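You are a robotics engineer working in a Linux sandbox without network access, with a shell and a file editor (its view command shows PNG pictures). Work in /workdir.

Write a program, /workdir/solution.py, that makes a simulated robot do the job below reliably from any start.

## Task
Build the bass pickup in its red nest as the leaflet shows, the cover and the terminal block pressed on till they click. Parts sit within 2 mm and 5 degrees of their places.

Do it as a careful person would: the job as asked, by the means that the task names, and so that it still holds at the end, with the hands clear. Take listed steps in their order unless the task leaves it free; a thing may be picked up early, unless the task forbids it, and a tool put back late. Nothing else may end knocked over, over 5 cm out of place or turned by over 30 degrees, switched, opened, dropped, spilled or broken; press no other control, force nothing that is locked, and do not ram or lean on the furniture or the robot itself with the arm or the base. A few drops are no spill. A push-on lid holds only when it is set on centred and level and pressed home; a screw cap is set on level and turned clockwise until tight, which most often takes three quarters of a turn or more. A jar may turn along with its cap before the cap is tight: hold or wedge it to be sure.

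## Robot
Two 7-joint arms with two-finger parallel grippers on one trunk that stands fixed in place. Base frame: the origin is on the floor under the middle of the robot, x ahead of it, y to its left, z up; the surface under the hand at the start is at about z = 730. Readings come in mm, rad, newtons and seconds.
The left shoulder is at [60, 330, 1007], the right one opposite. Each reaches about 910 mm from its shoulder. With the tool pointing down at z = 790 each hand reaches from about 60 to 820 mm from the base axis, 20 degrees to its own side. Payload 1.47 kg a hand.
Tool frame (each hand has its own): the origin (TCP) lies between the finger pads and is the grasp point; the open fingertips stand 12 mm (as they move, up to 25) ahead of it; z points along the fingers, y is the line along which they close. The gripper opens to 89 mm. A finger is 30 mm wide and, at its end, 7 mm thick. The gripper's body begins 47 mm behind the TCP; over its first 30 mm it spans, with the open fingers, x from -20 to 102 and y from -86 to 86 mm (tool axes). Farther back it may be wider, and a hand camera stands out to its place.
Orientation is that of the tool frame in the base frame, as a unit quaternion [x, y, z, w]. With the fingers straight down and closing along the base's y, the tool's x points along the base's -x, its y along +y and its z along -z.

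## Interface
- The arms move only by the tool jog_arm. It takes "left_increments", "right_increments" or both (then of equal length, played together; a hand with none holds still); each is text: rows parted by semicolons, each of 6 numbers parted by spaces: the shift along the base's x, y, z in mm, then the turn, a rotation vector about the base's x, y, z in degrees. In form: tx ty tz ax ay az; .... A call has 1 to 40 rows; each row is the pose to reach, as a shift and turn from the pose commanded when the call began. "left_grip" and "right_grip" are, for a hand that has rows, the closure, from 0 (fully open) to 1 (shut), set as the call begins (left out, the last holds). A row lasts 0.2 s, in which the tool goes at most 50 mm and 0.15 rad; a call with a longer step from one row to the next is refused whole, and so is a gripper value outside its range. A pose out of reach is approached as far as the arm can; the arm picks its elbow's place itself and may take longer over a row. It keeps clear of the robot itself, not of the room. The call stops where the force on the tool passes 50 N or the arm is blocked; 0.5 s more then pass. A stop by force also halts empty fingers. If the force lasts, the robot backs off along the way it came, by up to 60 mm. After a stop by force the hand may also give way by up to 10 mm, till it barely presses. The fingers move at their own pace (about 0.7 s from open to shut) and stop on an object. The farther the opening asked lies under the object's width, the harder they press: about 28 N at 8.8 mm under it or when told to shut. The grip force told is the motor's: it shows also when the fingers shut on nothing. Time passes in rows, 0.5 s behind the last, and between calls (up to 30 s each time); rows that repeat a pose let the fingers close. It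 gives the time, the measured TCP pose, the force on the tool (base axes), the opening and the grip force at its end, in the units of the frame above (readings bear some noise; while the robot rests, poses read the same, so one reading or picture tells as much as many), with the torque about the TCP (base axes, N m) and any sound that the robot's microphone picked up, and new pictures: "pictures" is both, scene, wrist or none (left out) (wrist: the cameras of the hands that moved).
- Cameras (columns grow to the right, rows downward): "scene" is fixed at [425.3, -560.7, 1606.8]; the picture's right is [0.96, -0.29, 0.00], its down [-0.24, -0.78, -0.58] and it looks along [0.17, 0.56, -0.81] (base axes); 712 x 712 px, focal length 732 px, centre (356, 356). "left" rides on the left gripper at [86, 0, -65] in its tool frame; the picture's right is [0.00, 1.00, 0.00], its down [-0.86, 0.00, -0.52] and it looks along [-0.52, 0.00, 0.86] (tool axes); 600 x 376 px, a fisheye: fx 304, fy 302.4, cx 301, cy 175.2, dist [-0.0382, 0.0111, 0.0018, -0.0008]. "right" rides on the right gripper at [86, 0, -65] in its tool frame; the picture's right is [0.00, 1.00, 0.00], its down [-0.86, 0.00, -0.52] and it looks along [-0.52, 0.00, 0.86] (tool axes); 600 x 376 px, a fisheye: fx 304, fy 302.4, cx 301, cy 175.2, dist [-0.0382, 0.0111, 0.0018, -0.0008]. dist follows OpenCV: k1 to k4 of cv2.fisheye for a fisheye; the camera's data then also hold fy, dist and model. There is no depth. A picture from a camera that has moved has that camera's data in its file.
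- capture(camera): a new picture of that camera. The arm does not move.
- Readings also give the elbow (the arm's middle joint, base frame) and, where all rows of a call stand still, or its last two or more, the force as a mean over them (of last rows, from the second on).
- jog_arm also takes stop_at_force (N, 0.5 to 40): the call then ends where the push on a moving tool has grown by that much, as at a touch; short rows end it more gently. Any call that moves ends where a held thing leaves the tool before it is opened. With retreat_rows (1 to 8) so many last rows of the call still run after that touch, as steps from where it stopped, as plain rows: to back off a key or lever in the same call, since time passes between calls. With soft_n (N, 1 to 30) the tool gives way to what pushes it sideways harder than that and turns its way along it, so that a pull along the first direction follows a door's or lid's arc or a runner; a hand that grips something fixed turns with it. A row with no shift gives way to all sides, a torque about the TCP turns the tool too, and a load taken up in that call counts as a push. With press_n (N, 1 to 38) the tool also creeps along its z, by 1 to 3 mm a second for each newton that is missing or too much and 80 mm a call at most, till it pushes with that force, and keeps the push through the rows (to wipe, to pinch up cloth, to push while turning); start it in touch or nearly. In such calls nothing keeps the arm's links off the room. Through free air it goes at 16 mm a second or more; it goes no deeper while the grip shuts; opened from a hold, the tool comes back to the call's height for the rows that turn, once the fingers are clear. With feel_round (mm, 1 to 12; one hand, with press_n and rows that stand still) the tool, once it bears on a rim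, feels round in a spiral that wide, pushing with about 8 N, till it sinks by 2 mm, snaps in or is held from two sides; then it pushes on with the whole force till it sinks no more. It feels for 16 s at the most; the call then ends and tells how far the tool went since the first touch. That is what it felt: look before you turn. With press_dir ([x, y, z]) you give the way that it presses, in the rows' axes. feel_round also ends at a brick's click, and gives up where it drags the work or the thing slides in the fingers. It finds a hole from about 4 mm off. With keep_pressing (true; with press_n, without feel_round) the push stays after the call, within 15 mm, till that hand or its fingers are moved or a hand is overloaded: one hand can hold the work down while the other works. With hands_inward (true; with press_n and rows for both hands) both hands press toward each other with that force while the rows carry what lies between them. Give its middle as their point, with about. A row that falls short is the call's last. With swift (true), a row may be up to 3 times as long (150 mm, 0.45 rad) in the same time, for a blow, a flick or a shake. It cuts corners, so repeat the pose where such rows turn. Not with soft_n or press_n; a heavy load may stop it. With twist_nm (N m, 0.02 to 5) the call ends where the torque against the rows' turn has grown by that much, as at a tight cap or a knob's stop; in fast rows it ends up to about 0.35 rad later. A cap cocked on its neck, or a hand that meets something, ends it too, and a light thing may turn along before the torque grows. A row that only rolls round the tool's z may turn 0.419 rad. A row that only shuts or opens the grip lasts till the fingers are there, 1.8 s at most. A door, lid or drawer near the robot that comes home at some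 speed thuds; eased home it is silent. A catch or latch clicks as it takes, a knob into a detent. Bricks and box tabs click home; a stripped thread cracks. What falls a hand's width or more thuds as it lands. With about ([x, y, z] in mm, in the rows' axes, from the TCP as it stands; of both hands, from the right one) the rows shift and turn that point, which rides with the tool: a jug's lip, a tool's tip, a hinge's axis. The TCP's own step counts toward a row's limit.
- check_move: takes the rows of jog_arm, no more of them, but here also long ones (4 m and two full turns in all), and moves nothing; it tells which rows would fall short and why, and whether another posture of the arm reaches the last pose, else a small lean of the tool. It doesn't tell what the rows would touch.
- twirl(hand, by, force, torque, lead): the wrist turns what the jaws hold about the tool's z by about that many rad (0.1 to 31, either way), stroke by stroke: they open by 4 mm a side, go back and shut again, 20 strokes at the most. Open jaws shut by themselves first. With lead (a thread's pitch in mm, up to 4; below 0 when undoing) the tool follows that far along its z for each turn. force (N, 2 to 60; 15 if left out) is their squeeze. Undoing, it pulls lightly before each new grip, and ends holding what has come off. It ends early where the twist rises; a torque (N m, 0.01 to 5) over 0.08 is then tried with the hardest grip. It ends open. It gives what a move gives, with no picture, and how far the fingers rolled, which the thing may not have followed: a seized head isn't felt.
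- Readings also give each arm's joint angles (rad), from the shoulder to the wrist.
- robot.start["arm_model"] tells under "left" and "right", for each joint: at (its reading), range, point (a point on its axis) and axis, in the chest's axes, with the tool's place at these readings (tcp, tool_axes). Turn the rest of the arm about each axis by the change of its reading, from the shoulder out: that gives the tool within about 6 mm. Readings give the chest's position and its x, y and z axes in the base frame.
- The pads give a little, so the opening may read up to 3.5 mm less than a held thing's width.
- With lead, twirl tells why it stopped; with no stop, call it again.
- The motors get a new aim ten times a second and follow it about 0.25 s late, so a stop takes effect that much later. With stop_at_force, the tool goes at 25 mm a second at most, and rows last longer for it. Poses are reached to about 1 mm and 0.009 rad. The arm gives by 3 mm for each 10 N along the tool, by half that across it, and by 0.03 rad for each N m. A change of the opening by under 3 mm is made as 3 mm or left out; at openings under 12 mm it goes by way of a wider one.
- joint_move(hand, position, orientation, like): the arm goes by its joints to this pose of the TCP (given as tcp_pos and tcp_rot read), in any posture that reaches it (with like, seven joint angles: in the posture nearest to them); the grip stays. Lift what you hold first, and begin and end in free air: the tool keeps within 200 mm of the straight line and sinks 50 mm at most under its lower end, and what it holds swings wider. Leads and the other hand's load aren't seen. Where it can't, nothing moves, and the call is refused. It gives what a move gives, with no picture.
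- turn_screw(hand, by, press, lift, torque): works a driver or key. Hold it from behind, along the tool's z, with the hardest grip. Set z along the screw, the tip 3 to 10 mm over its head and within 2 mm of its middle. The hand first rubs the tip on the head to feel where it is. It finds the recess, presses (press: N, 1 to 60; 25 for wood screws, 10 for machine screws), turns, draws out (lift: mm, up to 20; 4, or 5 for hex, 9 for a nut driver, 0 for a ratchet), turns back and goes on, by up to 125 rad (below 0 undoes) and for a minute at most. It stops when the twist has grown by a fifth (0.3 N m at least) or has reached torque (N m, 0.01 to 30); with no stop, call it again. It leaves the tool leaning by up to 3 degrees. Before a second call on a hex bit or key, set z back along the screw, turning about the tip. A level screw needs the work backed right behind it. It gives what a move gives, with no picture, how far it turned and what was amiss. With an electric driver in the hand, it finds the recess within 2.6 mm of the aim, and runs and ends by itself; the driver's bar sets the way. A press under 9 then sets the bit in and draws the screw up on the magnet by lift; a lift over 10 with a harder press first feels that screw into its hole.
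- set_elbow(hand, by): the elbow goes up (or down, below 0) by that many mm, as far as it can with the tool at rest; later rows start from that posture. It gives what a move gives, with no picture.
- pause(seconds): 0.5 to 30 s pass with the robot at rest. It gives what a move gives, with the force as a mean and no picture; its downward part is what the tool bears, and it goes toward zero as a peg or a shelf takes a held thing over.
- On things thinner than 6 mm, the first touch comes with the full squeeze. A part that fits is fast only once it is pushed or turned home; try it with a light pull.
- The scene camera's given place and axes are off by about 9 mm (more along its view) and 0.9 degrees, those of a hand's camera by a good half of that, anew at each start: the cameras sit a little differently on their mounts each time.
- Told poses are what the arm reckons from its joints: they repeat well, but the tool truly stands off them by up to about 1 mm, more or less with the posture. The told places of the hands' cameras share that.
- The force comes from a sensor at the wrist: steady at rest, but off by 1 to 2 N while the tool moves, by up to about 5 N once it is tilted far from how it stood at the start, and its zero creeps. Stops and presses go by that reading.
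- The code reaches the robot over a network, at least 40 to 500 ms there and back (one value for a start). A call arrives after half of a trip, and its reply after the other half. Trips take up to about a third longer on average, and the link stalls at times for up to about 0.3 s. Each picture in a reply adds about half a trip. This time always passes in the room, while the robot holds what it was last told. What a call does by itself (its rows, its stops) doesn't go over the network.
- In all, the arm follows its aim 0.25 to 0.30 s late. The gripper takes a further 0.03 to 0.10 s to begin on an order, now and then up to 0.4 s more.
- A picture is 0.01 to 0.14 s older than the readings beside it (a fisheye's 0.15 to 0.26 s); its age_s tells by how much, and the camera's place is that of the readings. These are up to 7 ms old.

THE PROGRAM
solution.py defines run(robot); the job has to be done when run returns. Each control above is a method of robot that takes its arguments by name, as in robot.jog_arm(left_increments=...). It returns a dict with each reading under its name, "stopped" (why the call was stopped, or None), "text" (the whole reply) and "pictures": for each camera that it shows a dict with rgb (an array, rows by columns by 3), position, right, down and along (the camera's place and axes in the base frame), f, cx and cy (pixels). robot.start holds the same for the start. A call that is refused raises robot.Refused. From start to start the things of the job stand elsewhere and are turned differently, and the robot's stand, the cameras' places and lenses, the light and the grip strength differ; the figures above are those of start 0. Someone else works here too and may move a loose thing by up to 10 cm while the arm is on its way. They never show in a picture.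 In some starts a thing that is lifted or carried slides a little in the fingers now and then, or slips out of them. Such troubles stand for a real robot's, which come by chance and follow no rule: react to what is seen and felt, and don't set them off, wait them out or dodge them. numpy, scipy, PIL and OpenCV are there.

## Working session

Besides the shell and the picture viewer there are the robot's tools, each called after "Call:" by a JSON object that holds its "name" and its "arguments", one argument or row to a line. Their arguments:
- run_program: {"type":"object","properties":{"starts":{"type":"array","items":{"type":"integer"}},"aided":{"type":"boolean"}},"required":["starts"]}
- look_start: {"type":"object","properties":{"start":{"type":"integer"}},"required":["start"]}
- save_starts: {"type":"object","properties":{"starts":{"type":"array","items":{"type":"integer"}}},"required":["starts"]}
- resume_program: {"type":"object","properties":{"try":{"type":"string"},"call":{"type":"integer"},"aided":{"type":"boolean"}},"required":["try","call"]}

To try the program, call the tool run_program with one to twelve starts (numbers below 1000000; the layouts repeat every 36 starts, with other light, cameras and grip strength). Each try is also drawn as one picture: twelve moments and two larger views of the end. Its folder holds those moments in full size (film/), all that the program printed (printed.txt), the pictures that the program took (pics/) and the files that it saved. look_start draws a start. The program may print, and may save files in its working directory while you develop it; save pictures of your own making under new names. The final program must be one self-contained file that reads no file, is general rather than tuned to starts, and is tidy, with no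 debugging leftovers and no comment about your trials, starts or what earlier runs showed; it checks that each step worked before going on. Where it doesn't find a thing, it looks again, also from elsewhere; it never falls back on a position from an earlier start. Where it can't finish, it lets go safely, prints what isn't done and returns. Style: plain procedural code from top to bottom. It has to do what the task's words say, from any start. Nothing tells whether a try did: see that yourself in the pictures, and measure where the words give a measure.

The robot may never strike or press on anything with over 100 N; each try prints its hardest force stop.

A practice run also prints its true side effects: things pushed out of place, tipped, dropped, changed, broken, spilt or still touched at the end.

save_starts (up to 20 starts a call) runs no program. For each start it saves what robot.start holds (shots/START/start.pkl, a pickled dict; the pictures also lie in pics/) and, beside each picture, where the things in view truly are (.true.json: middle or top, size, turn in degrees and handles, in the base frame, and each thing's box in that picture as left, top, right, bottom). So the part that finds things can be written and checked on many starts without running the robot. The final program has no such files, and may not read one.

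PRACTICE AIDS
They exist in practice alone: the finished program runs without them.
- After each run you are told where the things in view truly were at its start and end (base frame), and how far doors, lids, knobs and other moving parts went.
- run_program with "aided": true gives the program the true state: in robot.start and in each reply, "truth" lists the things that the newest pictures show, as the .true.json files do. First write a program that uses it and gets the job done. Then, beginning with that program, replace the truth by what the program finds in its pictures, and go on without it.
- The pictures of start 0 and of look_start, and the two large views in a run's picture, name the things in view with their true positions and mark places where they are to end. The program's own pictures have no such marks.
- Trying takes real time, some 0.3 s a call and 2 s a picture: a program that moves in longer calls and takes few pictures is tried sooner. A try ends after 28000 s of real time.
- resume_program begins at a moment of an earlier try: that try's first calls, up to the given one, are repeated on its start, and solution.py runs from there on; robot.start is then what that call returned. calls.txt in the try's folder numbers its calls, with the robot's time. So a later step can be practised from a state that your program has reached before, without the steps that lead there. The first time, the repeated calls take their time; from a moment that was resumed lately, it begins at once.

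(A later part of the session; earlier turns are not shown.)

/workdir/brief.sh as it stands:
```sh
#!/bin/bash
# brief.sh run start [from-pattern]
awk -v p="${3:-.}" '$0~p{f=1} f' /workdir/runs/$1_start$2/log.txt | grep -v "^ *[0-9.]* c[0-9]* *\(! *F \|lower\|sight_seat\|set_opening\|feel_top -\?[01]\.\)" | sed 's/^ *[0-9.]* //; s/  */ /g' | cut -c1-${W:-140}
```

Call:
{"name": "run_program", "arguments": {
  "starts": [1008,1009,1010,1011,1012,1013,1014,1015,1016,1017,1018,1019]
}}

```text
start 1008: the program ran to its end; ended at 630 s after 282 calls; force stops 0; side effects: none; picture: runs/039_start1008/film.png
truly, at the start (base frame, mm): pickup baseplate middle [575.0, 33.0, 750.0], turned -71.0 degrees; bar magnet middle [677.0, 115.0, 751.0], turned -90.0 degrees; maple spacer middle [667.0, 215.0, 751.0], turned -90.0 degrees; maple spacer middle [707.0, 215.0, 751.0], turned -90.0 degrees; black coil bobbin middle [575.0, 257.0, 746.0], turned 57.0 degrees; cream coil bobbin middle [860.0, 243.0, 746.0], turned -26.0 degrees; pole piece middle [540.0, -84.0, 751.0], turned -145.0 degrees; pole piece middle [770.0, -225.0, 751.0], turned -108.0 degrees; pole piece middle [794.0, -367.0, 751.0], turned 1.0 degrees; pole piece middle [508.0, -161.0, 741.0], turned 106.0 degrees; pole piece middle [615.0, -81.0, 751.0], turned -19.0 degrees; pole piece middle [521.0, -187.0, 741.0], turned -69.0 degrees; pole piece middle [717.0, -233.0, 751.0], turned -95.0 degrees; pole piece middle [770.0, -345.0, 751.0], turned 78.0 degrees; pickup cover middle [541.0, -313.0, 750.0], turned 99.0 degrees; terminal block middle [666.0, -254.0, 746.0], turned -23.0 degrees
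truly, at the end (base frame, mm): pickup baseplate middle [702.0, -77.0, 772.0], turned -90.0 degrees; black coil bobbin middle [691.0, -67.0, 778.0], turned 90.0 degrees; cream coil bobbin middle [714.0, -67.0, 778.0], turned -90.0 degrees; pole piece middle [691.0, -57.0, 778.0], turned -73.0 degrees; pole piece middle [714.0, -39.0, 778.0], turned -83.0 degrees; pole piece middle [714.0, -95.0, 778.0], turned 78.0 degrees; pole piece middle [691.0, -76.0, 778.0], turned 73.0 degrees; pole piece middle [714.0, -57.0, 778.0], turned -143.0 degrees; pole piece middle [691.0, -95.0, 779.0], turned -42.0 degrees; pole piece middle [714.0, -77.0, 778.0], turned -78.0 degrees; pole piece middle [691.0, -39.0, 778.0], turned 31.0 degrees; pickup cover middle [702.0, -67.0, 777.0], turned 91.0 degrees; terminal block middle [702.0, -131.0, 775.0], turned -89.0 degrees
The pickup is built.

start 1009: the program ran to its end; ended at 719 s after 308 calls; force stops 0; side effects: none; picture: runs/039_start1009/film.png
truly, at the start (base frame, mm): pickup baseplate middle [457.0, 234.0, 748.0], turned 57.0 degrees; bar magnet middle [627.0, 265.0, 751.0], turned -90.0 degrees; maple spacer middle [617.0, 365.0, 751.0], turned -90.0 degrees; maple spacer middle [657.0, 365.0, 751.0], turned -90.0 degrees; black coil bobbin middle [703.0, 445.0, 746.0], turned -94.0 degrees; cream coil bobbin middle [805.0, 379.0, 746.0], turned -179.0 degrees; pole piece middle [631.0, -40.0, 751.0], turned 41.0 degrees; pole piece middle [721.0, -12.0, 751.0], turned -112.0 degrees; pole piece middle [509.0, 0.0, 751.0], turned -156.0 degrees; pole piece middle [548.0, 84.0, 751.0], turned -47.0 degrees; pole piece middle [662.0, -47.0, 751.0], turned 150.0 degrees; pole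 piece middle [588.0, -154.0, 751.0], turned 8.0 degrees; pole piece middle [667.0, -288.0, 751.0], turned 141.0 degrees; pole piece middle [749.0, -246.0, 751.0], turned 132.0 degrees; pickup cover middle [528.0, -229.0, 750.0], turned 65.0 degrees; terminal block middle [715.0, -111.0, 746.0], turned 177.0 degrees
truly, at the end (base frame, mm): pickup baseplate middle [653.0, 73.0, 772.0], turned -90.0 degrees; black coil bobbin middle [642.0, 83.0, 778.0], turned -90.0 degrees; cream coil bobbin middle [664.0, 83.0, 778.0], turned 90.0 degrees; pole piece middle [665.0, 93.0, 778.0], turned 44.0 degrees; pole piece middle [665.0, 74.0, 778.0], turned -180.0 degrees; pole piece middle [642.0, 54.0, 779.0], turned -136.0 degrees; pole piece middle [641.0, 93.0, 778.0], turned -139.0 degrees; pole piece middle [641.0, 112.0, 778.0], turned -120.0 degrees; pole piece middle [665.0, 55.0, 778.0], turned -14.0 degrees; pole piece middle [665.0, 112.0, 778.0], turned 15.0 degrees; pole piece middle [641.0, 74.0, 779.0], turned -150.0 degrees; pickup cover middle [653.0, 83.0, 777.0], turned 90.0 degrees; terminal block middle [653.0, 19.0, 775.0], turned -89.0 degrees
The pickup is built.

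start 1010: the program ran to its end; ended at 652 s after 283 calls; force stops 0; side effects: none; picture: runs/039_start1010/film.png
truly, at the start (base frame, mm): pickup baseplate middle [459.0, -40.0, 747.0], turned 85.0 degrees; bar magnet middle [627.0, 215.0, 751.0], turned -90.0 degrees; maple spacer middle [617.0, 315.0, 751.0], turned -90.0 degrees; maple spacer middle [657.0, 315.0, 751.0], turned -90.0 degrees; black coil bobbin middle [506.0, 213.0, 746.0], turned -71.0 degrees; cream coil bobbin middle [782.0, 344.0, 746.0], turned -176.0 degrees; pole piece middle [741.0, -128.0, 751.0], turned -11.0 degrees; pole piece middle [553.0, -5.0, 751.0], turned -26.0 degrees; pole piece middle [669.0, -112.0, 751.0], turned -110.0 degrees; pole piece middle [749.0, -7.0, 751.0], turned -173.0 degrees; pole piece middle [466.0, 123.0, 735.0], turned 84.0 degrees; pole piece middle [717.0, -145.0, 751.0], turned -43.0 degrees; pole piece middle [706.0, -361.0, 751.0], turned -171.0 degrees; pole piece middle [754.0, -284.0, 751.0], turned 41.0 degrees; pickup cover middle [469.0, -202.0, 748.0], turned -115.0 degrees; terminal block middle [529.0, 68.0, 746.0], turned -112.0 degrees
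truly, at the end (base frame, mm): pickup baseplate middle [653.0, 23.0, 772.0], turned -90.0 degrees; pole piece middle [664.0, 24.0, 778.0], turned 26.0 degrees; pole piece middle [641.0, 43.0, 778.0], turned 16.0 degrees; pole piece middle [664.0, 43.0, 778.0], turned 167.0 degrees; pole piece middle [664.0, 62.0, 778.0], turned 124.0 degrees; pole piece middle [641.0, 5.0, 779.0], turned -14.0 degrees; pole piece middle [641.0, 24.0, 779.0], turned -43.0 degrees; pole piece middle [664.0, 5.0, 778.0], turned 172.0 degrees; pole piece middle [641.0, 62.0, 778.0], turned -2.0 degrees; pickup cover middle [653.0, 34.0, 777.0], turned -90.0 degrees; terminal block middle [653.0, -30.0, 775.0], turned 90.0 degrees
The pickup is built.

start 1011: the program ran to its end; ended at 632 s after 270 calls; force stops 0; side effects: none; picture: runs/039_start1011/film.png
truly, at the start (base frame, mm): pickup baseplate middle [467.0, 150.0, 748.0], turned 83.0 degrees; bar magnet middle [627.0, 165.0, 751.0], turned -90.0 degrees; maple spacer middle [617.0, 265.0, 751.0], turned -90.0 degrees; maple spacer middle [657.0, 265.0, 751.0], turned -90.0 degrees; black coil bobbin middle [713.0, 141.0, 746.0], turned -168.0 degrees; cream coil bobbin middle [810.0, 302.0, 746.0], turned 36.0 degrees; pole piece middle [549.0, -254.0, 751.0], turned 31.0 degrees; pole piece middle [703.0, -138.0, 751.0], turned 149.0 degrees; pole piece middle [624.0, -426.0, 751.0], turned 158.0 degrees; pole piece middle [668.0, -332.0, 751.0], turned -105.0 degrees; pole piece middle [516.0, -60.0, 751.0], turned -147.0 degrees; pole piece middle [756.0, -266.0, 751.0], turned 17.0 degrees; pole piece middle [754.0, -78.0, 751.0], turned 129.0 degrees; pole piece middle [492.0,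 -211.0, 751.0], turned -39.0 degrees; pickup cover middle [444.0, -128.0, 745.0], turned 66.0 degrees; terminal block middle [569.0, 0.0, 746.0], turned 162.0 degrees
truly, at the end (base frame, mm): pickup baseplate middle [653.0, -26.0, 772.0], turned -90.0 degrees; black coil bobbin middle [642.0, -17.0, 778.0], turned -90.0 degrees; cream coil bobbin middle [664.0, -17.0, 778.0], turned -90.0 degrees; pole piece middle [665.0, 12.0, 778.0], turned -5.0 degrees; pole piece middle [641.0, 12.0, 778.0], turned 126.0 degrees; pole piece middle [665.0, -26.0, 778.0], turned 157.0 degrees; pole piece middle [642.0, -26.0, 778.0], turned -43.0 degrees; pickup cover middle [653.0, -16.0, 777.0], turned 91.0 degrees; terminal block middle [653.0, -80.0, 775.0], turned -90.0 degrees
The pickup is built.

start 1012: the program ran to its end; ended at 868 s after 386 calls; force stops 0; side effects: none; picture: runs/039_start1012/film.png
truly, at the start (base frame, mm): pickup baseplate middle [513.0, -3.0, 748.0], turned 64.0 degrees; bar magnet middle [677.0, 65.0, 751.0], turned -90.0 degrees; maple spacer middle [667.0, 165.0, 751.0], turned -90.0 degrees; maple spacer middle [707.0, 165.0, 751.0], turned -90.0 degrees; black coil bobbin middle [662.0, 259.0, 746.0], turned 19.0 degrees; cream coil bobbin middle [817.0, 154.0, 746.0], turned -170.0 degrees; pole piece middle [726.0, -395.0, 751.0], turned -76.0 degrees; pole piece middle [529.0, -170.0, 751.0], turned 19.0 degrees; pole piece middle [490.0, -330.0, 741.0], turned -71.0 degrees; pole piece middle [756.0, -283.0, 751.0], turned -116.0 degrees; pole piece middle [626.0, -102.0, 751.0], turned -164.0 degrees; pole piece middle [684.0, -262.0, 751.0], turned -118.0 degrees; pole piece middle [629.0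, -343.0, 751.0], turned 165.0 degrees; pole piece middle [807.0, -201.0, 751.0], turned 167.0 degrees; pickup cover middle [547.0, -423.0, 750.0], turned -16.0 degrees; terminal block middle [716.0, -425.0, 746.0], turned -23.0 degrees
truly, at the end (base frame, mm): pickup baseplate middle [703.0, -126.0, 772.0], turned -90.0 degrees; bar magnet middle [703.0, -116.0, 768.0], turned -90.0 degrees; maple spacer middle [683.0, -116.0, 768.0], turned -90.0 degrees; black coil bobbin middle [692.0, -116.0, 778.0], turned 90.0 degrees; cream coil bobbin middle [715.0, -116.0, 778.0], turned -90.0 degrees; pole piece middle [692.0, -106.0, 778.0], turned 103.0 degrees; pole piece middle [692.0, -125.0, 779.0], turned 173.0 degrees; pole piece middle [692.0, -144.0, 779.0], turned -73.0 degrees; pole piece middle [692.0, -87.0, 778.0], turned 154.0 degrees; pole piece middle [715.0, -88.0, 778.0], turned 27.0 degrees; pole piece middle [715.0, -107.0, 778.0], turned 35.0 degrees; pole piece middle [715.0, -145.0, 778.0], turned -135.0 degrees; pole piece middle [715.0, -126.0, 778.0], turned -165.0 degrees; pickup cover middle [703.0, -116.0, 777.0], turned 90.0 degrees; terminal block middle [578.0, -30.0, 747.0], turned -180.0 degrees; pickup nest middle [703.0, -125.0, 753.0], turned -90.0 degrees
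Not done: block

start 1013: the program ran to its end; ended at 892 s after 343 calls; force stops 0; side effects: none; picture: runs/039_start1013/film.png
truly, at the start (base frame, mm): pickup baseplate middle [583.0, 344.0, 750.0], turned -17.0 degrees; bar magnet middle [677.0, 215.0, 751.0], turned -90.0 degrees; maple spacer middle [667.0, 315.0, 751.0], turned -90.0 degrees; maple spacer middle [707.0, 315.0, 751.0], turned -90.0 degrees; black coil bobbin middle [745.0, 207.0, 746.0], turned 90.0 degrees; cream coil bobbin middle [815.0, 70.0, 746.0], turned -114.0 degrees; pole piece middle [644.0, -94.0, 751.0], turned 0.0 degrees; pole piece middle [502.0, -126.0, 741.0], turned 37.0 degrees; pole piece middle [634.0, 47.0, 751.0], turned -143.0 degrees; pole piece middle [580.0, -273.0, 751.0], turned 73.0 degrees; pole piece middle [601.0, -82.0, 751.0], turned 174.0 degrees; pole piece middle [545.0, -137.0, 751.0], turned 78.0 degrees; pole piece middle [738.0, -366.0, 751.0], turned 110.0 degrees; pole piece middle [602.0, -244.0, 751.0], turned 83.0 degrees; pickup cover middle [509.0, -30.0, 747.0], turned -140.0 degrees; terminal block middle [607.0, -309.0, 746.0], turned 65.0 degrees
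truly, at the end (base frame, mm): pickup baseplate middle [703.0, 24.0, 772.0], turned -90.0 degrees; black coil bobbin middle [691.0, 34.0, 778.0], turned 90.0 degrees; cream coil bobbin middle [714.0, 34.0, 778.0], turned -90.0 degrees; pole piece middle [714.0, 43.0, 778.0], turned -13.0 degrees; pole piece middle [691.0, 6.0, 779.0], turned 73.0 degrees; pole piece middle [714.0, 62.0, 778.0], turned -119.0 degrees; pole piece middle [691.0, 62.0, 778.0], turned 72.0 degrees; pole piece middle [714.0, 25.0, 778.0], turned -178.0 degrees; pole piece middle [692.0, 24.0, 778.0], turned 67.0 degrees; pole piece middle [691.0, 43.0, 778.0], turned 139.0 degrees; pole piece middle [714.0, 5.0, 778.0], turned -58.0 degrees; pickup cover middle [703.0, 34.0, 777.0], turned -90.0 degrees; terminal block middle [703.0, -30.0, 775.0], turned -90.0 degrees
The pickup is built.

start 1014: the program ran to its end; ended at 638 s after 287 calls; force stops 0; side effects: none; picture: runs/039_start1014/film.png
truly, at the start (base frame, mm): pickup baseplate middle [593.0, 355.0, 750.0], turned 11.0 degrees; bar magnet middle [627.0, 165.0, 751.0], turned -90.0 degrees; maple spacer middle [617.0, 265.0, 751.0], turned -90.0 degrees; maple spacer middle [657.0, 265.0, 751.0], turned -90.0 degrees; black coil bobbin middle [547.0, 178.0, 746.0], turned 148.0 degrees; cream coil bobbin middle [767.0, 15.0, 746.0], turned 80.0 degrees; pole piece middle [661.0, -142.0, 751.0], turned -124.0 degrees; pole piece middle [586.0, -79.0, 751.0], turned -122.0 degrees; pole piece middle [495.0, -155.0, 751.0], turned 146.0 degrees; pole piece middle [606.0, -217.0, 751.0], turned 75.0 degrees; pole piece middle [623.0, -343.0, 751.0], turned 86.0 degrees; pole piece middle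 [752.0, -83.0, 751.0], turned 9.0 degrees; pole piece middle [585.0, -30.0, 751.0], turned -165.0 degrees; pole piece middle [670.0, -234.0, 751.0], turned -179.0 degrees; pickup cover middle [455.0, -54.0, 747.0], turned -54.0 degrees; terminal block middle [751.0, -115.0, 746.0], turned -48.0 degrees
truly, at the end (base frame, mm): pickup baseplate middle [653.0, -27.0, 772.0], turned -90.0 degrees; bar magnet middle [653.0, -17.0, 768.0], turned -90.0 degrees; maple spacer middle [673.0, -17.0, 768.0], turned -90.0 degrees; maple spacer middle [633.0, -17.0, 768.0], turned -90.0 degrees; black coil bobbin middle [641.0, -17.0, 778.0], turned 90.0 degrees; cream coil bobbin middle [664.0, -17.0, 778.0], turned 90.0 degrees; pole piece middle [664.0, -26.0, 778.0], turned -107.0 degrees; pole piece middle [664.0, 12.0, 778.0], turned 73.0 degrees; pole piece middle [641.0, -45.0, 779.0], turned 174.0 degrees; pole piece middle [664.0, -45.0, 778.0], turned 74.0 degrees; pole piece middle [642.0, -7.0, 778.0], turned 166.0 degrees; pole piece middle [641.0, 12.0, 778.0], turned -26.0 degrees; pole piece middle [664.0, -7.0, 778.0], turned -30.0 degrees; pole piece middle [642.0, -26.0, 779.0], turned -178.0 degrees; pickup cover middle [653.0, -17.0, 777.0], turned -90.0 degrees; terminal block middle [652.0, -81.0, 775.0], turned 90.0 degrees
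The pickup is built.

start 1015: the program ran to its end; ended at 724 s after 309 calls; force stops 0; side effects: none; picture: runs/039_start1015/film.png
truly, at the start (base frame, mm): pickup baseplate middle [439.0, 167.0, 746.0], turned 6.0 degrees; bar magnet middle [627.0, 265.0, 751.0], turned -90.0 degrees; maple spacer middle [617.0, 365.0, 751.0], turned -90.0 degrees; maple spacer middle [657.0, 365.0, 751.0], turned -90.0 degrees; black coil bobbin middle [714.0, 253.0, 746.0], turned 98.0 degrees; cream coil bobbin middle [767.0, 19.0, 746.0], turned 107.0 degrees; pole piece middle [741.0, -141.0, 751.0], turned -138.0 degrees; pole piece middle [491.0, -69.0, 751.0], turned 105.0 degrees; pole piece middle [715.0, -186.0, 751.0], turned -70.0 degrees; pole piece middle [568.0, 3.0, 751.0], turned 131.0 degrees; pole piece middle [461.0, -97.0, 735.0], turned 90.0 degrees; pole piece middle [593.0, -179.0, 751.0], turned -171.0 degrees; pole piece middle [527.0, -33.0, 751.0], turned -145.0 degrees; pole piece middle [546.0, -216.0, 751.0], turned -142.0 degrees; pickup cover middle [560.0, -109.0, 750.0], turned -93.0 degrees; terminal block middle [436.0, -15.0, 736.0], turned 65.0 degrees
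truly, at the end (base frame, mm): pickup baseplate middle [653.0, 73.0, 772.0], turned -90.0 degrees; pole piece middle [642.0, 112.0, 778.0], turned 165.0 degrees; pole piece middle [642.0, 74.0, 779.0], turned 60.0 degrees; pole piece middle [642.0, 93.0, 778.0], turned 95.0 degrees; pole piece middle [665.0, 93.0, 778.0], turned -136.0 degrees; pole piece middle [642.0, 55.0, 779.0], turned -164.0 degrees; pole piece middle [665.0, 55.0, 778.0], turned 178.0 degrees; pole piece middle [665.0, 112.0, 778.0], turned 136.0 degrees; pole piece middle [664.0, 74.0, 778.0], turned 107.0 degrees; pickup cover middle [653.0, 83.0, 777.0], turned -90.0 degrees; terminal block middle [653.0, 19.0, 775.0], turned 90.0 degrees
The pickup is built.

start 1016: the program ran to its end; ended at 752 s after 313 calls; force stops 0; side effects: none; picture: runs/039_start1016/film.png
truly, at the start (base frame, mm): pickup baseplate middle [441.0, 163.0, 747.0], turned -32.0 degrees; bar magnet middle [628.0, 265.0, 751.0], turned -90.0 degrees; maple spacer middle [618.0, 365.0, 751.0], turned -90.0 degrees; maple spacer middle [658.0, 365.0, 751.0], turned -90.0 degrees; black coil bobbin middle [519.0, 295.0, 746.0], turned 166.0 degrees; cream coil bobbin middle [774.0, 310.0, 746.0], turned -90.0 degrees; pole piece middle [679.0, -50.0, 751.0], turned 51.0 degrees; pole piece middle [530.0, 55.0, 751.0], turned 107.0 degrees; pole piece middle [720.0, -212.0, 751.0], turned 149.0 degrees; pole piece middle [464.0, -185.0, 735.0], turned -92.0 degrees; pole piece middle [622.0, -187.0, 751.0], turned -46.0 degrees; pole piece middle [761.0, 55.0, 751.0], turned -151.0 degrees; pole piece middle [731.0, 86.0, 751.0], turned 104.0 degrees; pole piece middle [753.0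, -87.0, 751.0], turned 80.0 degrees; pickup cover middle [660.0, -297.0, 750.0], turned 161.0 degrees; terminal block middle [517.0, -112.0, 746.0], turned -23.0 degrees
truly, at the end (base frame, mm): pickup baseplate middle [653.0, 73.0, 772.0], turned -90.0 degrees; pole piece middle [665.0, 112.0, 778.0], turned -88.0 degrees; pole piece middle [665.0, 74.0, 778.0], turned -41.0 degrees; pole piece middle [642.0, 93.0, 778.0], turned -179.0 degrees; pole piece middle [642.0, 55.0, 778.0], turned -14.0 degrees; pole piece middle [642.0, 74.0, 778.0], turned -61.0 degrees; pole piece middle [642.0, 112.0, 778.0], turned -104.0 degrees; pole piece middle [665.0, 93.0, 778.0], turned -15.0 degrees; pole piece middle [665.0, 55.0, 778.0], turned 130.0 degrees; pickup cover middle [653.0, 83.0, 777.0], turned 90.0 degrees; terminal block middle [653.0, 19.0, 775.0], turned 90.0 degrees
The pickup is built.

start 1017: the program ran to its end; ended at 725 s after 304 calls; force stops 0; side effects: none; picture: runs/039_start1017/film.png
truly, at the start (base frame, mm): pickup baseplate middle [504.0, 167.0, 748.0], turned 13.0 degrees; bar magnet middle [677.0, 115.0, 751.0], turned -90.0 degrees; maple spacer middle [667.0, 215.0, 751.0], turned -90.0 degrees; maple spacer middle [707.0, 215.0, 751.0], turned -90.0 degrees; black coil bobbin middle [752.0, 86.0, 746.0], turned -175.0 degrees; cream coil bobbin middle [894.0, 194.0, 746.0], turned 37.0 degrees; pole piece middle [531.0, -28.0, 751.0], turned 168.0 degrees; pole piece middle [589.0, -5.0, 751.0], turned -47.0 degrees; pole piece middle [624.0, -109.0, 751.0], turned -24.0 degrees; pole piece middle [600.0, -213.0, 751.0], turned -128.0 degrees; pole piece middle [668.0, -193.0, 751.0],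 turned -53.0 degrees; pole piece middle [708.0, -187.0, 751.0], turned 50.0 degrees; pole piece middle [547.0, -130.0, 751.0], turned -158.0 degrees; pole piece middle [507.0, -219.0, 741.0], turned 5.0 degrees; pickup cover middle [719.0, -474.0, 750.0], turned 154.0 degrees; terminal block middle [604.0, -75.0, 746.0], turned -36.0 degrees
truly, at the end (base frame, mm): pickup baseplate middle [703.0, -77.0, 772.0], turned -90.0 degrees; black coil bobbin middle [691.0, -66.0, 778.0], turned 90.0 degrees; cream coil bobbin middle [714.0, -67.0, 778.0], turned -90.0 degrees; pole piece middle [691.0, -95.0, 779.0], turned 15.0 degrees; pole piece middle [714.0, -58.0, 778.0], turned 45.0 degrees; pole piece middle [691.0, -38.0, 778.0], turned 76.0 degrees; pole piece middle [714.0, -39.0, 778.0], turned -149.0 degrees; pole piece middle [714.0, -77.0, 778.0], turned 31.0 degrees; pole piece middle [691.0, -57.0, 778.0], turned 1.0 degrees; pole piece middle [691.0, -76.0, 778.0], turned -15.0 degrees; pickup cover middle [703.0, -67.0, 777.0], turned -90.0 degrees; terminal block middle [702.0, -131.0, 775.0], turned -89.0 degrees
The pickup is built.

start 1018: the program ran to its end; ended at 780 s after 314 calls; force stops 0; side effects: none; picture: runs/039_start1018/film.png
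truly, at the start (base frame, mm): pickup baseplate middle [510.0, 1.0, 750.0], turned -97.0 degrees; bar magnet middle [627.0, 165.0, 751.0], turned -90.0 degrees; maple spacer middle [617.0, 265.0, 751.0], turned -90.0 degrees; maple spacer middle [657.0, 265.0, 751.0], turned -90.0 degrees; black coil bobbin middle [764.0, 98.0, 746.0], turned -97.0 degrees; cream coil bobbin middle [779.0, 258.0, 746.0], turned -120.0 degrees; pole piece middle [719.0, -171.0, 751.0], turned -121.0 degrees; pole piece middle [666.0, -410.0, 751.0], turned -109.0 degrees; pole piece middle [726.0, 20.0, 751.0], turned -145.0 degrees; pole piece middle [743.0, -283.0, 751.0], turned 142.0 degrees; pole piece middle [583.0, 114.0, 751.0], turned -102.0 degrees; pole piece middle [660.0, -383.0, 751.0], turned 31.0 degrees; pole piece middle [623.0, -361.0, 751.0], turned -70.0 degrees; pole piece middle [562.0, -377.0, 751.0], turned 88.0 degrees; pickup cover middle [494.0, -217.0, 750.0], turned 16.0 degrees; terminal block middle [665.0, -190.0, 746.0], turned -178.0 degrees
truly, at the end (base frame, mm): pickup baseplate middle [653.0, -27.0, 772.0], turned -90.0 degrees; maple spacer middle [633.0, -16.0, 768.0], turned -90.0 degrees; black coil bobbin middle [641.0, -17.0, 778.0], turned -90.0 degrees; cream coil bobbin middle [665.0, -16.0, 778.0], turned 90.0 degrees; pole piece middle [665.0, -7.0, 778.0], turned 178.0 degrees; pole piece middle [641.0, -45.0, 779.0], turned 63.0 degrees; pole piece middle [665.0, 12.0, 778.0], turned 121.0 degrees; pole piece middle [641.0, -26.0, 779.0], turned -61.0 degrees; pole piece middle [641.0, 12.0, 778.0], turned 52.0 degrees; pole piece middle [641.0, -7.0, 778.0], turned -165.0 degrees; pole piece middle [665.0, -45.0, 778.0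], turned 104.0 degrees; pole piece middle [665.0, -26.0, 778.0], turned 86.0 degrees; pickup cover middle [653.0, -17.0, 777.0], turned 90.0 degrees; terminal block middle [653.0, -81.0, 775.0], turned -90.0 degrees
The pickup is built.

start 1019: the program ran to its end; ended at 730 s after 301 calls; force stops 0; side effects: none; picture: runs/039_start1019/film.png
truly, at the start (base frame, mm): pickup baseplate middle [559.0, 284.0, 755.0], turned -78.0 degrees; bar magnet middle [627.0, 165.0, 751.0], turned -90.0 degrees; maple spacer middle [617.0, 265.0, 751.0], turned -90.0 degrees; maple spacer middle [657.0, 265.0, 751.0], turned -90.0 degrees; black coil bobbin middle [445.0, 82.0, 742.0], turned 172.0 degrees; cream coil bobbin middle [812.0, 275.0, 746.0], turned -64.0 degrees; pole piece middle [442.0, -147.0, 741.0], turned -176.0 degrees; pole piece middle [759.0, -373.0, 751.0], turned -57.0 degrees; pole piece middle [464.0, -141.0, 741.0], turned -175.0 degrees; pole piece middle [588.0, -110.0, 751.0], turned -134.0 degrees; pole piece middle [563.0, -12.0, 751.0], turned -47.0 degrees; pole piece middle [690.0, -427.0, 751.0], turned -46.0 degrees; pole piece middle [741.0, -150.0, 751.0], turned 68.0 degrees; pole piece middle [608.0, -263.0, 751.0], turned -149.0 degrees; pickup cover middle [507.0, -297.0, 750.0], turned -166.0 degrees; terminal block middle [610.0, -395.0, 746.0], turned 79.0 degrees
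truly, at the end (base frame, mm): pickup baseplate middle [653.0, -26.0, 772.0], turned -90.0 degrees; black coil bobbin middle [642.0, -16.0, 778.0], turned -90.0 degrees; cream coil bobbin middle [665.0, -17.0, 778.0], turned -90.0 degrees; pole piece middle [642.0, -44.0, 779.0], turned -164.0 degrees; pole piece middle [642.0, 12.0, 778.0], turned 111.0 degrees; pole piece middle [641.0, -26.0, 778.0], turned 88.0 degrees; pole piece middle [665.0, 12.0, 778.0], turned 169.0 degrees; pole piece middle [665.0, -7.0, 778.0], turned 14.0 degrees; pole piece middle [641.0, -7.0, 778.0], turned 120.0 degrees; pole piece middle [665.0, -26.0, 778.0], turned -164.0 degrees; pole piece middle [665.0, -45.0, 778.0], turned -148.0 degrees; pickup cover middle [653.0, -16.0, 777.0], turned -89.0 degrees; terminal block middle [653.0, -80.0, 775.0], turned -89.0 degrees
The pickup is built.
```

```bash
cd /workdir; W=170 ./brief.sh 039 1012 "install cover" | head -130
```

```text
c280 install cover True ==========
c281 examine block #281 [ 716.31 -424.95 745.5 ] d[ 1.05 -1.12 -1.19] lean 90
c282 examine block #282 [ 716.45 -425.17 745.61] d[ 0.14 -0.22 0.11] lean 90
c287 take block right tilt 48 cost 21.8 drop 2.8 open 32 seat False w 22.0 
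c288 sight_held block #288 [ 0.2 0. 0.19 -0.01 0. -0.01] 0.91
c293 set_down block True
c294 ! {'oached as far as the arm can': 'row 3 (row 3: joint 3, 5 at its end (1 is at the shoulder); short by 5.0 mm and 0.087 rad)'} F [-0.5 0.6 -0.3] w 67.3
c294 examine block #294 [577.48 -30.39 746.83] d[-2.29 -0.24 -0.54] lean 0
c295 ! {'oached as far as the arm can': 'row 1 (row 1: joint 3, 5 at its end (1 is at the shoulder); short by 5.0 mm and 0.087 rad)'} F [-0.4 0.4 -0.1] w 31.9
c297 ! {'oached as far as the arm can': 'row 3 (row 3: joint 3, 5 at its end (1 is at the shoulder); short by 6.0 mm and 0.052 rad)'} F [-0.2 0.5 0.1] w 31.9
c298 take block right tilt -0 cost 0.6 drop 0.0 open 32 seat True w 31.9 FAILED
c299 ! {'oached as far as the arm can': 'row 5 (row 5: joint 3, 5 at its end (1 is at the shoulder); short by 37.0 mm and 0.105 rad)'} F [-0.4 0.1 -0.3] w 88.9
c300 ! {'oached as far as the arm can': 'row 2 (row 2: joint 3, 5 at its end (1 is at the shoulder); short by 3.0 mm and 0.07 rad)'} F [-0.3 0.5 0.2] w 88.9
c301 ! {'oached as far as the arm can': 'row 5 (row 5: joint 3, 5 at its end (1 is at the shoulder); short by 2.0 mm and 0.07 rad)'} F [-0.4 0.1 -0.1] w 88.9
c301 judge block [ 577.7 -30.69 746.55 -0.03 0.11 -179.7 ] 1.12
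c301 search_near block True [ 577.7 -30.69 746.55 -0.03 0.11 -179.7 ]
c302 ! {'oached as far as the arm can': 'row 4 (row 4: joint 3, 5 at its end (1 is at the shoulder); short by 4.0 mm and 0.122 rad)'} F [-0.2 0.5 0. ] w 66.9
c302 examine block #302 [577.89 -29.38 747.19] d[0.19 1.31 0.64] lean 0
c303 ! {'oached as far as the arm can': 'row 3 (row 3: joint 3, 5 at its end (1 is at the shoulder); short by 3.0 mm and 0.07 rad)'} F [-0.6 0.6 -0.2] w 31.5
c305 ! {'oached as far as the arm can': 'row 3 (row 3: joint 3, 5 at its end (1 is at the shoulder); short by 5.0 mm and 0.105 rad)'} F [-0.3 0.6 0.1] w 31.5
c306 ! {'oached as far as the arm can': 'row 5 (row 5: joint 3, 5 at its end (1 is at the shoulder); short by 15.0 mm and 0.0 rad)'} F [ 0. 0.4 -0.2] w 31.5
c306 take block right tilt -0 cost 1.1 drop 0.0 open 32 seat True w 31.5 FAILED
c307 ! {'oached as far as the arm can': 'row 2 (row 2: joint 3, 5 at its end (1 is at the shoulder); short by 12.0 mm and 0.0 rad)'} F [-0.4 0.6 -0.2] w 88.5
c308 ! {'oached as far as the arm can': 'row 1 (row 1: joint 3, 5 at its end (1 is at the shoulder); short by 9.0 mm and 0.087 rad)'} F [-0.1 0.2 0. ] w 88.5
c309 ! {'oached as far as the arm can': 'row 3 (row 3: joint 3, 5 at its end (1 is at the shoulder); short by 3.0 mm and 0.07 rad)'} F [-0.1 0.5 -0.2] w 88.5
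c309 judge block [ 577.74 -29.9 746.96 0.11 0.05 -177.89] 0.86
c309 search_near block True [ 577.74 -29.9 746.96 0.11 0.05 -177.89]
c310 ! {'oached as far as the arm can': 'row 2 (row 2: joint 3, 5 at its end (1 is at the shoulder); short by 7.0 mm and 0.122 rad)'} F [-0.5 0.6 -0.1] w 66.5
c310 examine block #310 [577.42 -29.22 747.3 ] d[-0.33 0.69 0.33] lean 0
c310 plan_pull block [577.42 -29.22 747.3 ]: None
c310 plan_push block [577.42 -29.22 747.3 ]: ('right', array([595., -30., 772.]), array([-0., -0., -1.]), array([-14., 0.]))
c311 ! {'oached as far as the arm can': 'row 1 (row 1: joint 3, 5 at its end (1 is at the shoulder); short by 7.0 mm and 0.087 rad)'} F [-0.6 0.4 0.2] w 0.0
c312 ! {'oached as far as the arm can': 'row 3 (row 3: joint 3, 5 at its end (1 is at the shoulder); short by 6.0 mm and 0.035 rad)'} F [-0.1 0.5 0. ] w 0.0
c316 ! {'oached as far as the arm can': 'row 3 (row 3: joint 3, 5 at its end (1 is at the shoulder); short by 15.0 mm and 0.087 rad)'} F [-0.4 0.4 -0.2] w 88.9
c317 ! {'oached as far as the arm can': 'row 2 (row 2: joint 3, 5 at its end (1 is at the shoulder); short by 3.0 mm and 0.07 rad)'} F [-0.5 0.2 -0.2] w 88.9
c318 ! {'oached as far as the arm can': 'row 1 (row 1: joint 3, 5 at its end (1 is at the shoulder); short by 5.0 mm and 0.087 rad)'} F [-0.2 0.4 -0.1] w 88.9
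c318 judge block [577.76 -29.18 747.32 0.04 0. 0.15] 0.81
c318 search_near block True [577.76 -29.18 747.32 0.04 0. 0.15]
c319 ! {'oached as far as the arm can': 'row 1 (row 1: joint 3, 5 at its end (1 is at the shoulder); short by 4.0 mm and 0.052 rad)'} F [-0.3 0.4 0. ] w 66.9
c319 examine block #319 [577.7 -31.68 747.43] d[-0.06 -2.5 0.11] lean 0
c320 ! {'oached as far as the arm can': 'row 1 (row 1: joint 3, 5 at its end (1 is at the shoulder); short by 4.0 mm and 0.052 rad)'} F [-0.1 0.3 0.2] w 31.9
c322 ! {'oached as far as the arm can': 'row 4 (row 4: joint 3, 5 at its end (1 is at the shoulder); short by 6.0 mm and 0.035 rad)'} F [-0.3 0.6 -0.2] w 31.9
c323 ! {'oached as far as the arm can': 'row 5 (row 5: joint 3, 5 at its end (1 is at the shoulder); short by 15.0 mm and 0.0 rad)'} F [-0.3 0.3 0. ] w 31.9
c323 take block right tilt 0 cost 1.8 drop 0.0 open 32 seat True w 31.9 FAILED
c324 ! {'oached as far as the arm can': 'row 3 (row 3: joint 3, 5 at its end (1 is at the shoulder); short by 29.0 mm and 0.087 rad)'} F [-0.3 0.7 -0.1] w 88.9
c325 ! {'oached as far as the arm can': 'row 1 (row 1: joint 3, 5 at its end (1 is at the shoulder); short by 3.0 mm and 0.052 rad)'} F [-0.3 0.5 -0.1] w 88.9
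c326 ! {'oached as far as the arm can': 'row 2 (row 2: joint 3, 5, 7 at its end (1 is at the shoulder); short by 6.0 mm and 0.122 rad)'} F [-0.7 0.7 0.1] w 88.9
c326 judge block [578.08 -29.33 747.23 0.1 -0.05 175.55] 0.68
c326 search_near block True [578.08 -29.33 747.23 0.1 -0.05 175.55]
c327 ! {'oached as far as the arm can': 'row 4 (row 4: joint 3, 5 at its end (1 is at the shoulder); short by 5.0 mm and 0.122 rad)'} F [-0.3 0.4 -0.6] w 66.9
c327 examine block #327 [576.5 -28.38 747.32] d[-1.58 0.95 0.09] lean 0
c328 ! {'oached as far as the arm can': 'row 4 (row 4: joint 3, 5 at its end (1 is at the shoulder); short by 7.0 mm and 0.122 rad)'} F [-0.2 0.3 -0.3] w 31.5
c330 ! {'oached as far as the arm can': 'row 7 (row 7: joint 3, 5 at its end (1 is at the shoulder); short by 5.0 mm and 0.087 rad)'} F [-0.2 0.8 0. ] w 31.5
c331 take block right tilt -0 cost 1.9 drop 0.0 open 32 seat True w 31.5 FAILED
c332 ! {'oached as far as the arm can': 'row 3 (row 3: joint 3, 5 at its end (1 is at the shoulder); short by 23.0 mm and 0.087 rad)'} F [-0.3 0.6 -0.1] w 88.5
c333 ! {'oached as far as the arm can': 'row 1 (row 1: joint 3, 5 at its end (1 is at the shoulder); short by 5.0 mm and 0.052 rad)'} F [-0.5 0.5 0. ] w 88.5
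c334 ! {'oached as far as the arm can': 'row 3 (row 3: joint 3, 5 at its end (1 is at the shoulder); short by 3.0 mm and 0.07 rad)'} F [-0.4 0.9 -0.2] w 88.5
c334 judge block [ 576.92 -29.59 747.24 -0.02 0.04 -177.52] 0.77
c334 search_near block True [ 576.92 -29.59 747.24 -0.02 0.04 -177.52]
c335 ! {'oached as far as the arm can': 'row 7 (row 7: joint 3, 5, 7 at its end (1 is at the shoulder); short by 4.0 mm and 0.07 rad)'} F [-0.3 0.6 -0.1] w 66.5
c335 examine block #335 [577.45 -29.92 747.35] d[ 0.53 -0.33 0.11] lean 0
c335 plan_pull block [577.45 -29.92 747.35]: None
c335 plan_push block [577.45 -29.92 747.35]: ('right', array([575., -60., 772.]), array([-0., -0., -1.]), array([ 1., 14.]))
c336 ! {'oached as far as the arm can': 'row 2 (row 2: joint 3, 5 at its end (1 is at the shoulder); short by 5.0 mm and 0.07 rad)'} F [-0.3 0.7 0. ] w 0.0
c337 ! {'oached as far as the arm can': 'row 5 (row 5: joint 3, 5 at its end (1 is at the shoulder); short by 5.0 mm and 0.07 rad)'} F [-0.1 0.7 -0.2] w 0.0
c341 ! {'oached as far as the arm can': 'row 4 (row 4: joint 3, 5 at its end (1 is at the shoulder); short by 37.0 mm and 0.087 rad)'} F [ 0. 0.5 -0.2] w 88.9
c342 ! {'oached as far as the arm can': 'row 1 (row 1: joint 3, 5 at its end (1 is at the shoulder); short by 3.0 mm and 0.052 rad)'} F [-0.2 0.5 -0.3] w 88.9
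c343 ! {'oached as far as the arm can': 'row 3 (row 3: joint 3, 5 at its end (1 is at the shoulder); short by 5.0 mm and 0.122 rad)'} F [-0.1 0.5 -0.1] w 88.9
c343 judge block [577.91 -29.54 747.1 -0.01 -0.06 179.21] 0.79
c343 search_near block True [577.91 -29.54 747.1 -0.01 -0.06 179.21]
c344 ! {'oached as far as the arm can': 'row 2 (row 2: joint 3, 5, 7 at its end (1 is at the shoulder); short by 6.0 mm and 0.087 rad)'} F [-0.3 0.5 -0.2] w 66.9
c344 examine block #344 [577.35 -29.66 747.38] d[-0.56 -0.12 0.28] lean 0
c345 ! {'oached as far as the arm can': 'row 1 (row 1: joint 3, 5, 7 at its end (1 is at the shoulder); short by 2.0 mm and 0.122 rad)'} F [-0.1 0.8 -0.3] w 31.5
c347 ! {'oached as far as the arm can': 'row 1 (row 1: joint 3, 5, 7 at its end (1 is at the shoulder); short by 4.0 mm and 0.035 rad)'} F [ 0. 0.6 -0.4] w 31.5
c348 take block right tilt 7 cost 2.1 drop 0.0 open 32 seat True w 31.5 FAILED
c349 ! {'oached as far as the arm can': 'row 1 (row 1: joint 3, 5, 7 at its end (1 is at the shoulder); short by 18.0 mm and 0.07 rad)'} F [-0.4 0.7 -0.3] w 88.9
c350 ! {'oached as far as the arm can': 'row 1 (row 1: joint 3, 5 at its end (1 is at the shoulder); short by 3.0 mm and 0.052 rad)'} F [-0.2 0.6 0.1] w 88.9
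c351 ! {'oached as far as the arm can': 'row 1 (row 1: joint 3, 5, 7 at its end (1 is at the shoulder); short by 2.0 mm and 0.052 rad)'} F [-0.2 0.5 -0.2] w 88.9
c351 judge block [578.3 -29.6 747.28 0.05 -0.06 174.32] 0.59
c351 search_near block True [578.3 -29.6 747.28 0.05 -0.06 174.32]
c352 ! {'oached as far as the arm can': 'row 2 (row 2: joint 3, 5 at its end (1 is at the shoulder); short by 6.0 mm and 0.122 rad)'} F [-0.2 0.6 -0.1] w 66.9
c352 examine block #352 [577.91 -29.22 747.4 ] d[-0.39 0.38 0.12] lean 0
c353 ! {'oached as far as the arm can': 'row 1 (row 1: joint 3, 5 at its end (1 is at the shoulder); short by 2.0 mm and 0.07 rad)'} F [ 0. 0.8 -0.2] w 31.9
c355 ! {'oached as far as the arm can': 'row 5 (row 5: joint 3, 5 at its end (1 is at the shoulder); short by 6.0 mm and 0.087 rad)'} F [ 0. 0.7 -0.1] w 31.9
c356 take block right tilt 7 cost 2.9 drop 0.0 open 32 seat True w 31.9 FAILED
c357 ! {'oached as far as the arm can': 'row 1 (row 1: joint 3, 5 at its end (1 is at the shoulder); short by 18.0 mm and 0.07 rad)'} F [-0.2 0.8 -0.1] w 88.5
c358 ! {'oached as far as the arm can': 'row 1 (row 1: joint 3, 5 at its end (1 is at the shoulder); short by 4.0 mm and 0.052 rad)'} F [-0.5 0.6 -0.2] w 88.9
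c359 ! {'oached as far as the arm can': 'row 2 (row 2: joint 3, 5 at its end (1 is at the shoulder); short by 4.0 mm and 0.07 rad)'} F [-0.3 0.9 -0.1] w 88.5
c359 judge block [577.82 -28.98 747.19 0.01 -0.03 178.34] 0.80
c359 search_near block True [577.82 -28.98 747.19 0.01 -0.03 178.34]
c360 ! {'oached as far as the arm can': 'row 4 (row 4: joint 3, 5, 7 at its end (1 is at the shoulder); short by 11.0 mm and 0.122 rad)'} F [-0.2 0.7 -0.1] w 66.9
c360 examine block #360 [577.94 -29.43 747.39] d[ 0.12 -0.45 0.2 ] lean 0
c360 plan_pull block [577.94 -29.43 747.39]: None
c360 plan_push block [577.94 -29.43 747.39]: ('right', array([582., 0., 772.]), array([-0., -0., -1.]), array([ -2., -14.]))
c361 ! {'oached as far as the arm can': 'row 2 (row 2: joint 3, 5 at its end (1 is at the shoulder); short by 7.0 mm and 0.052 rad)'} F [ 0. 1. -0.1] w 0.0
c362 ! {'oached as far as the arm can': 'row 4 (row 4: joint 3, 5 at its end (1 is at the shoulder); short by 6.0 mm and 0.052 rad)'} F [-0.6 0.8 -0.2] w 0.0
c366 ! {'oached as far as the arm can': 'row 1 (row 1: joint 3, 5 at its end (1 is at the shoulder); short by 7.0 mm and 0.07 rad)'} F [-0.3 0.9 0.2] w 87.8
c367 ! {'oached as far as the arm can': 'row 1 (row 1: joint 3, 5 at its end (1 is at the shoulder); short by 3.0 mm and 0.052 rad)'} F [-0.4 0.9 -0.4] w 88.9
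c368 ! {'oached as far as the arm can': 'row 2 (row 2: joint 3, 5 at its end (1 is at the shoulder); short by 4.0 mm and 0.07 rad)'} F [-0.2 0.8 -0.2] w 88.9
c368 judge block [577.51 -29.49 747.19 0.13 -0.02 175.3 ] 0.67
c368 search_near block True [577.51 -29.49 747.19 0.13 -0.02 175.3 ]
c369 ! {'oached as far as the arm can': 'row 1 (row 1: joint 3, 5, 7 at its end (1 is at the shoulder); short by 3.0 mm and 0.052 rad)'} F [-0.3 0.9 0.1] w 66.9
c369 examine block #369 [577.62 -28.99 747.42] d[0.12 0.51 0.24] lean 0
c370 ! {'oached as far as the arm can': 'row 1 (row 1: joint 3, 5, 7 at its end (1 is at the shoulder); short by 3.0 mm and 0.07 rad)'} F [-0.4 0.6 -0.2] w 31.9
c372 ! {'oached as far as the arm can': 'row 1 (row 1: joint 3, 5, 7 at its end (1 is at the shoulder); short by 3.0 mm and 0.017 rad)'} F [-0.4 0.8 -0.1] w 31.9
c373 ! {'oached as far as the arm can': 'row 4 (row 4: joint 3, 5, 7 at its end (1 is at the shoulder); short by 9.0 mm and 0.0 rad)'} F [-0.6 0.7 -0.1] w 31.9
c373 take block right tilt -7 cost 3.0 drop 0.0 open 32 seat True w 31.9 FAILED
c374 ! {'oached as far as the arm can': 'row 1 (row 1: joint 3, 5, 7 at its end (1 is at the shoulder); short by 17.0 mm and 0.07 rad)'} F [-0.6 0.8 0. ] w 88.9
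c375 ! {'oached as far as the arm can': 'row 1 (row 1: joint 3, 5 at its end (1 is at the shoulder); short by 3.0 mm and 0.052 rad)'} F [-0.6 1.3 -0.4] w 88.5
c376 ! {'oached as far as the arm can': 'row 1 (row 1: joint 3, 5, 7 at its end (1 is at the shoulder); short by 1.0 mm and 0.052 rad)'} F [-0.4 0.6 0.3] w 88.9
c376 judge block [578.39 -29.72 747.37 0.02 -0.06 175.88] 0.52
c376 search_near block True [578.39 -29.72 747.37 0.02 -0.06 175.88]
c377 ! {'oached as far as the arm can': 'row 1 (row 1: joint 3, 5, 7 at its end (1 is at the shoulder); short by 3.0 mm and 0.105 rad)'} F [-0.2 0.8 -0.4] w 66.9
c377 examine block #377 [577.44 -29.49 747.41] d[-0.95 0.23 0.04] lean 0
c378 ! {'oached as far as the arm can': 'row 1 (row 1: joint 3, 5, 7 at its end (1 is at the shoulder); short by 4.0 mm and 0.105 rad)'} F [-0.6 0.8 0. ] w 31.5
c380 ! {'oached as far as the arm can': 'row 1 (row 1: joint 3, 5, 7 at its end (1 is at the shoulder); short by 4.0 mm and 0.035 rad)'} F [0. 0.9 0.1] w 31.5
c381 ! {'oached as far as the arm can': 'row 5 (row 5: joint 3, 5, 7 at its end (1 is at the shoulder); short by 8.0 mm and 0.0 rad)'} F [0. 0.7 0. ] w 31.5
c381 take block right tilt 14 cost 3.4 drop 0.0 open 32 seat True w 31.5 FAILED
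c382 ! {'oached as far as the arm can': 'row 1 (row 1: joint 3, 5, 7 at its end (1 is at the shoulder); short by 19.0 mm and 0.07 rad)'} F [-0.4 0.8 -0.1] w 88.9
c383 ! {'oached as far as the arm can': 'row 1 (row 1: joint 3, 5 at its end (1 is at the shoulder); short by 3.0 mm and 0.052 rad)'} F [-0.3 0.5 -0.4] w 88.9
c384 ! {'oached as far as the arm can': 'row 1 (row 1: joint 3, 5, 7 at its end (1 is at the shoulder); short by 3.0 mm and 0.052 rad)'} F [-0.3 0.7 0.1] w 88.9
c384 judge block [577.59 -29.08 747.33 0.06 -0.03 172.24] 0.55
c384 search_near block True [577.59 -29.08 747.33 0.06 -0.03 172.24]
c384 install block False ==========
c385 ! {'oached as far as the arm can': 'row 3 (row 3: joint 3, 5, 6, 7 at its end (1 is at the shoulder); short by 19.0 mm and 0.105 rad)'} F [-0.5 0.5 0. ] w 88.9
c385 cpu 62 elbow (553.0, 3) nest [ 702.68 -127.07 761.96]
```

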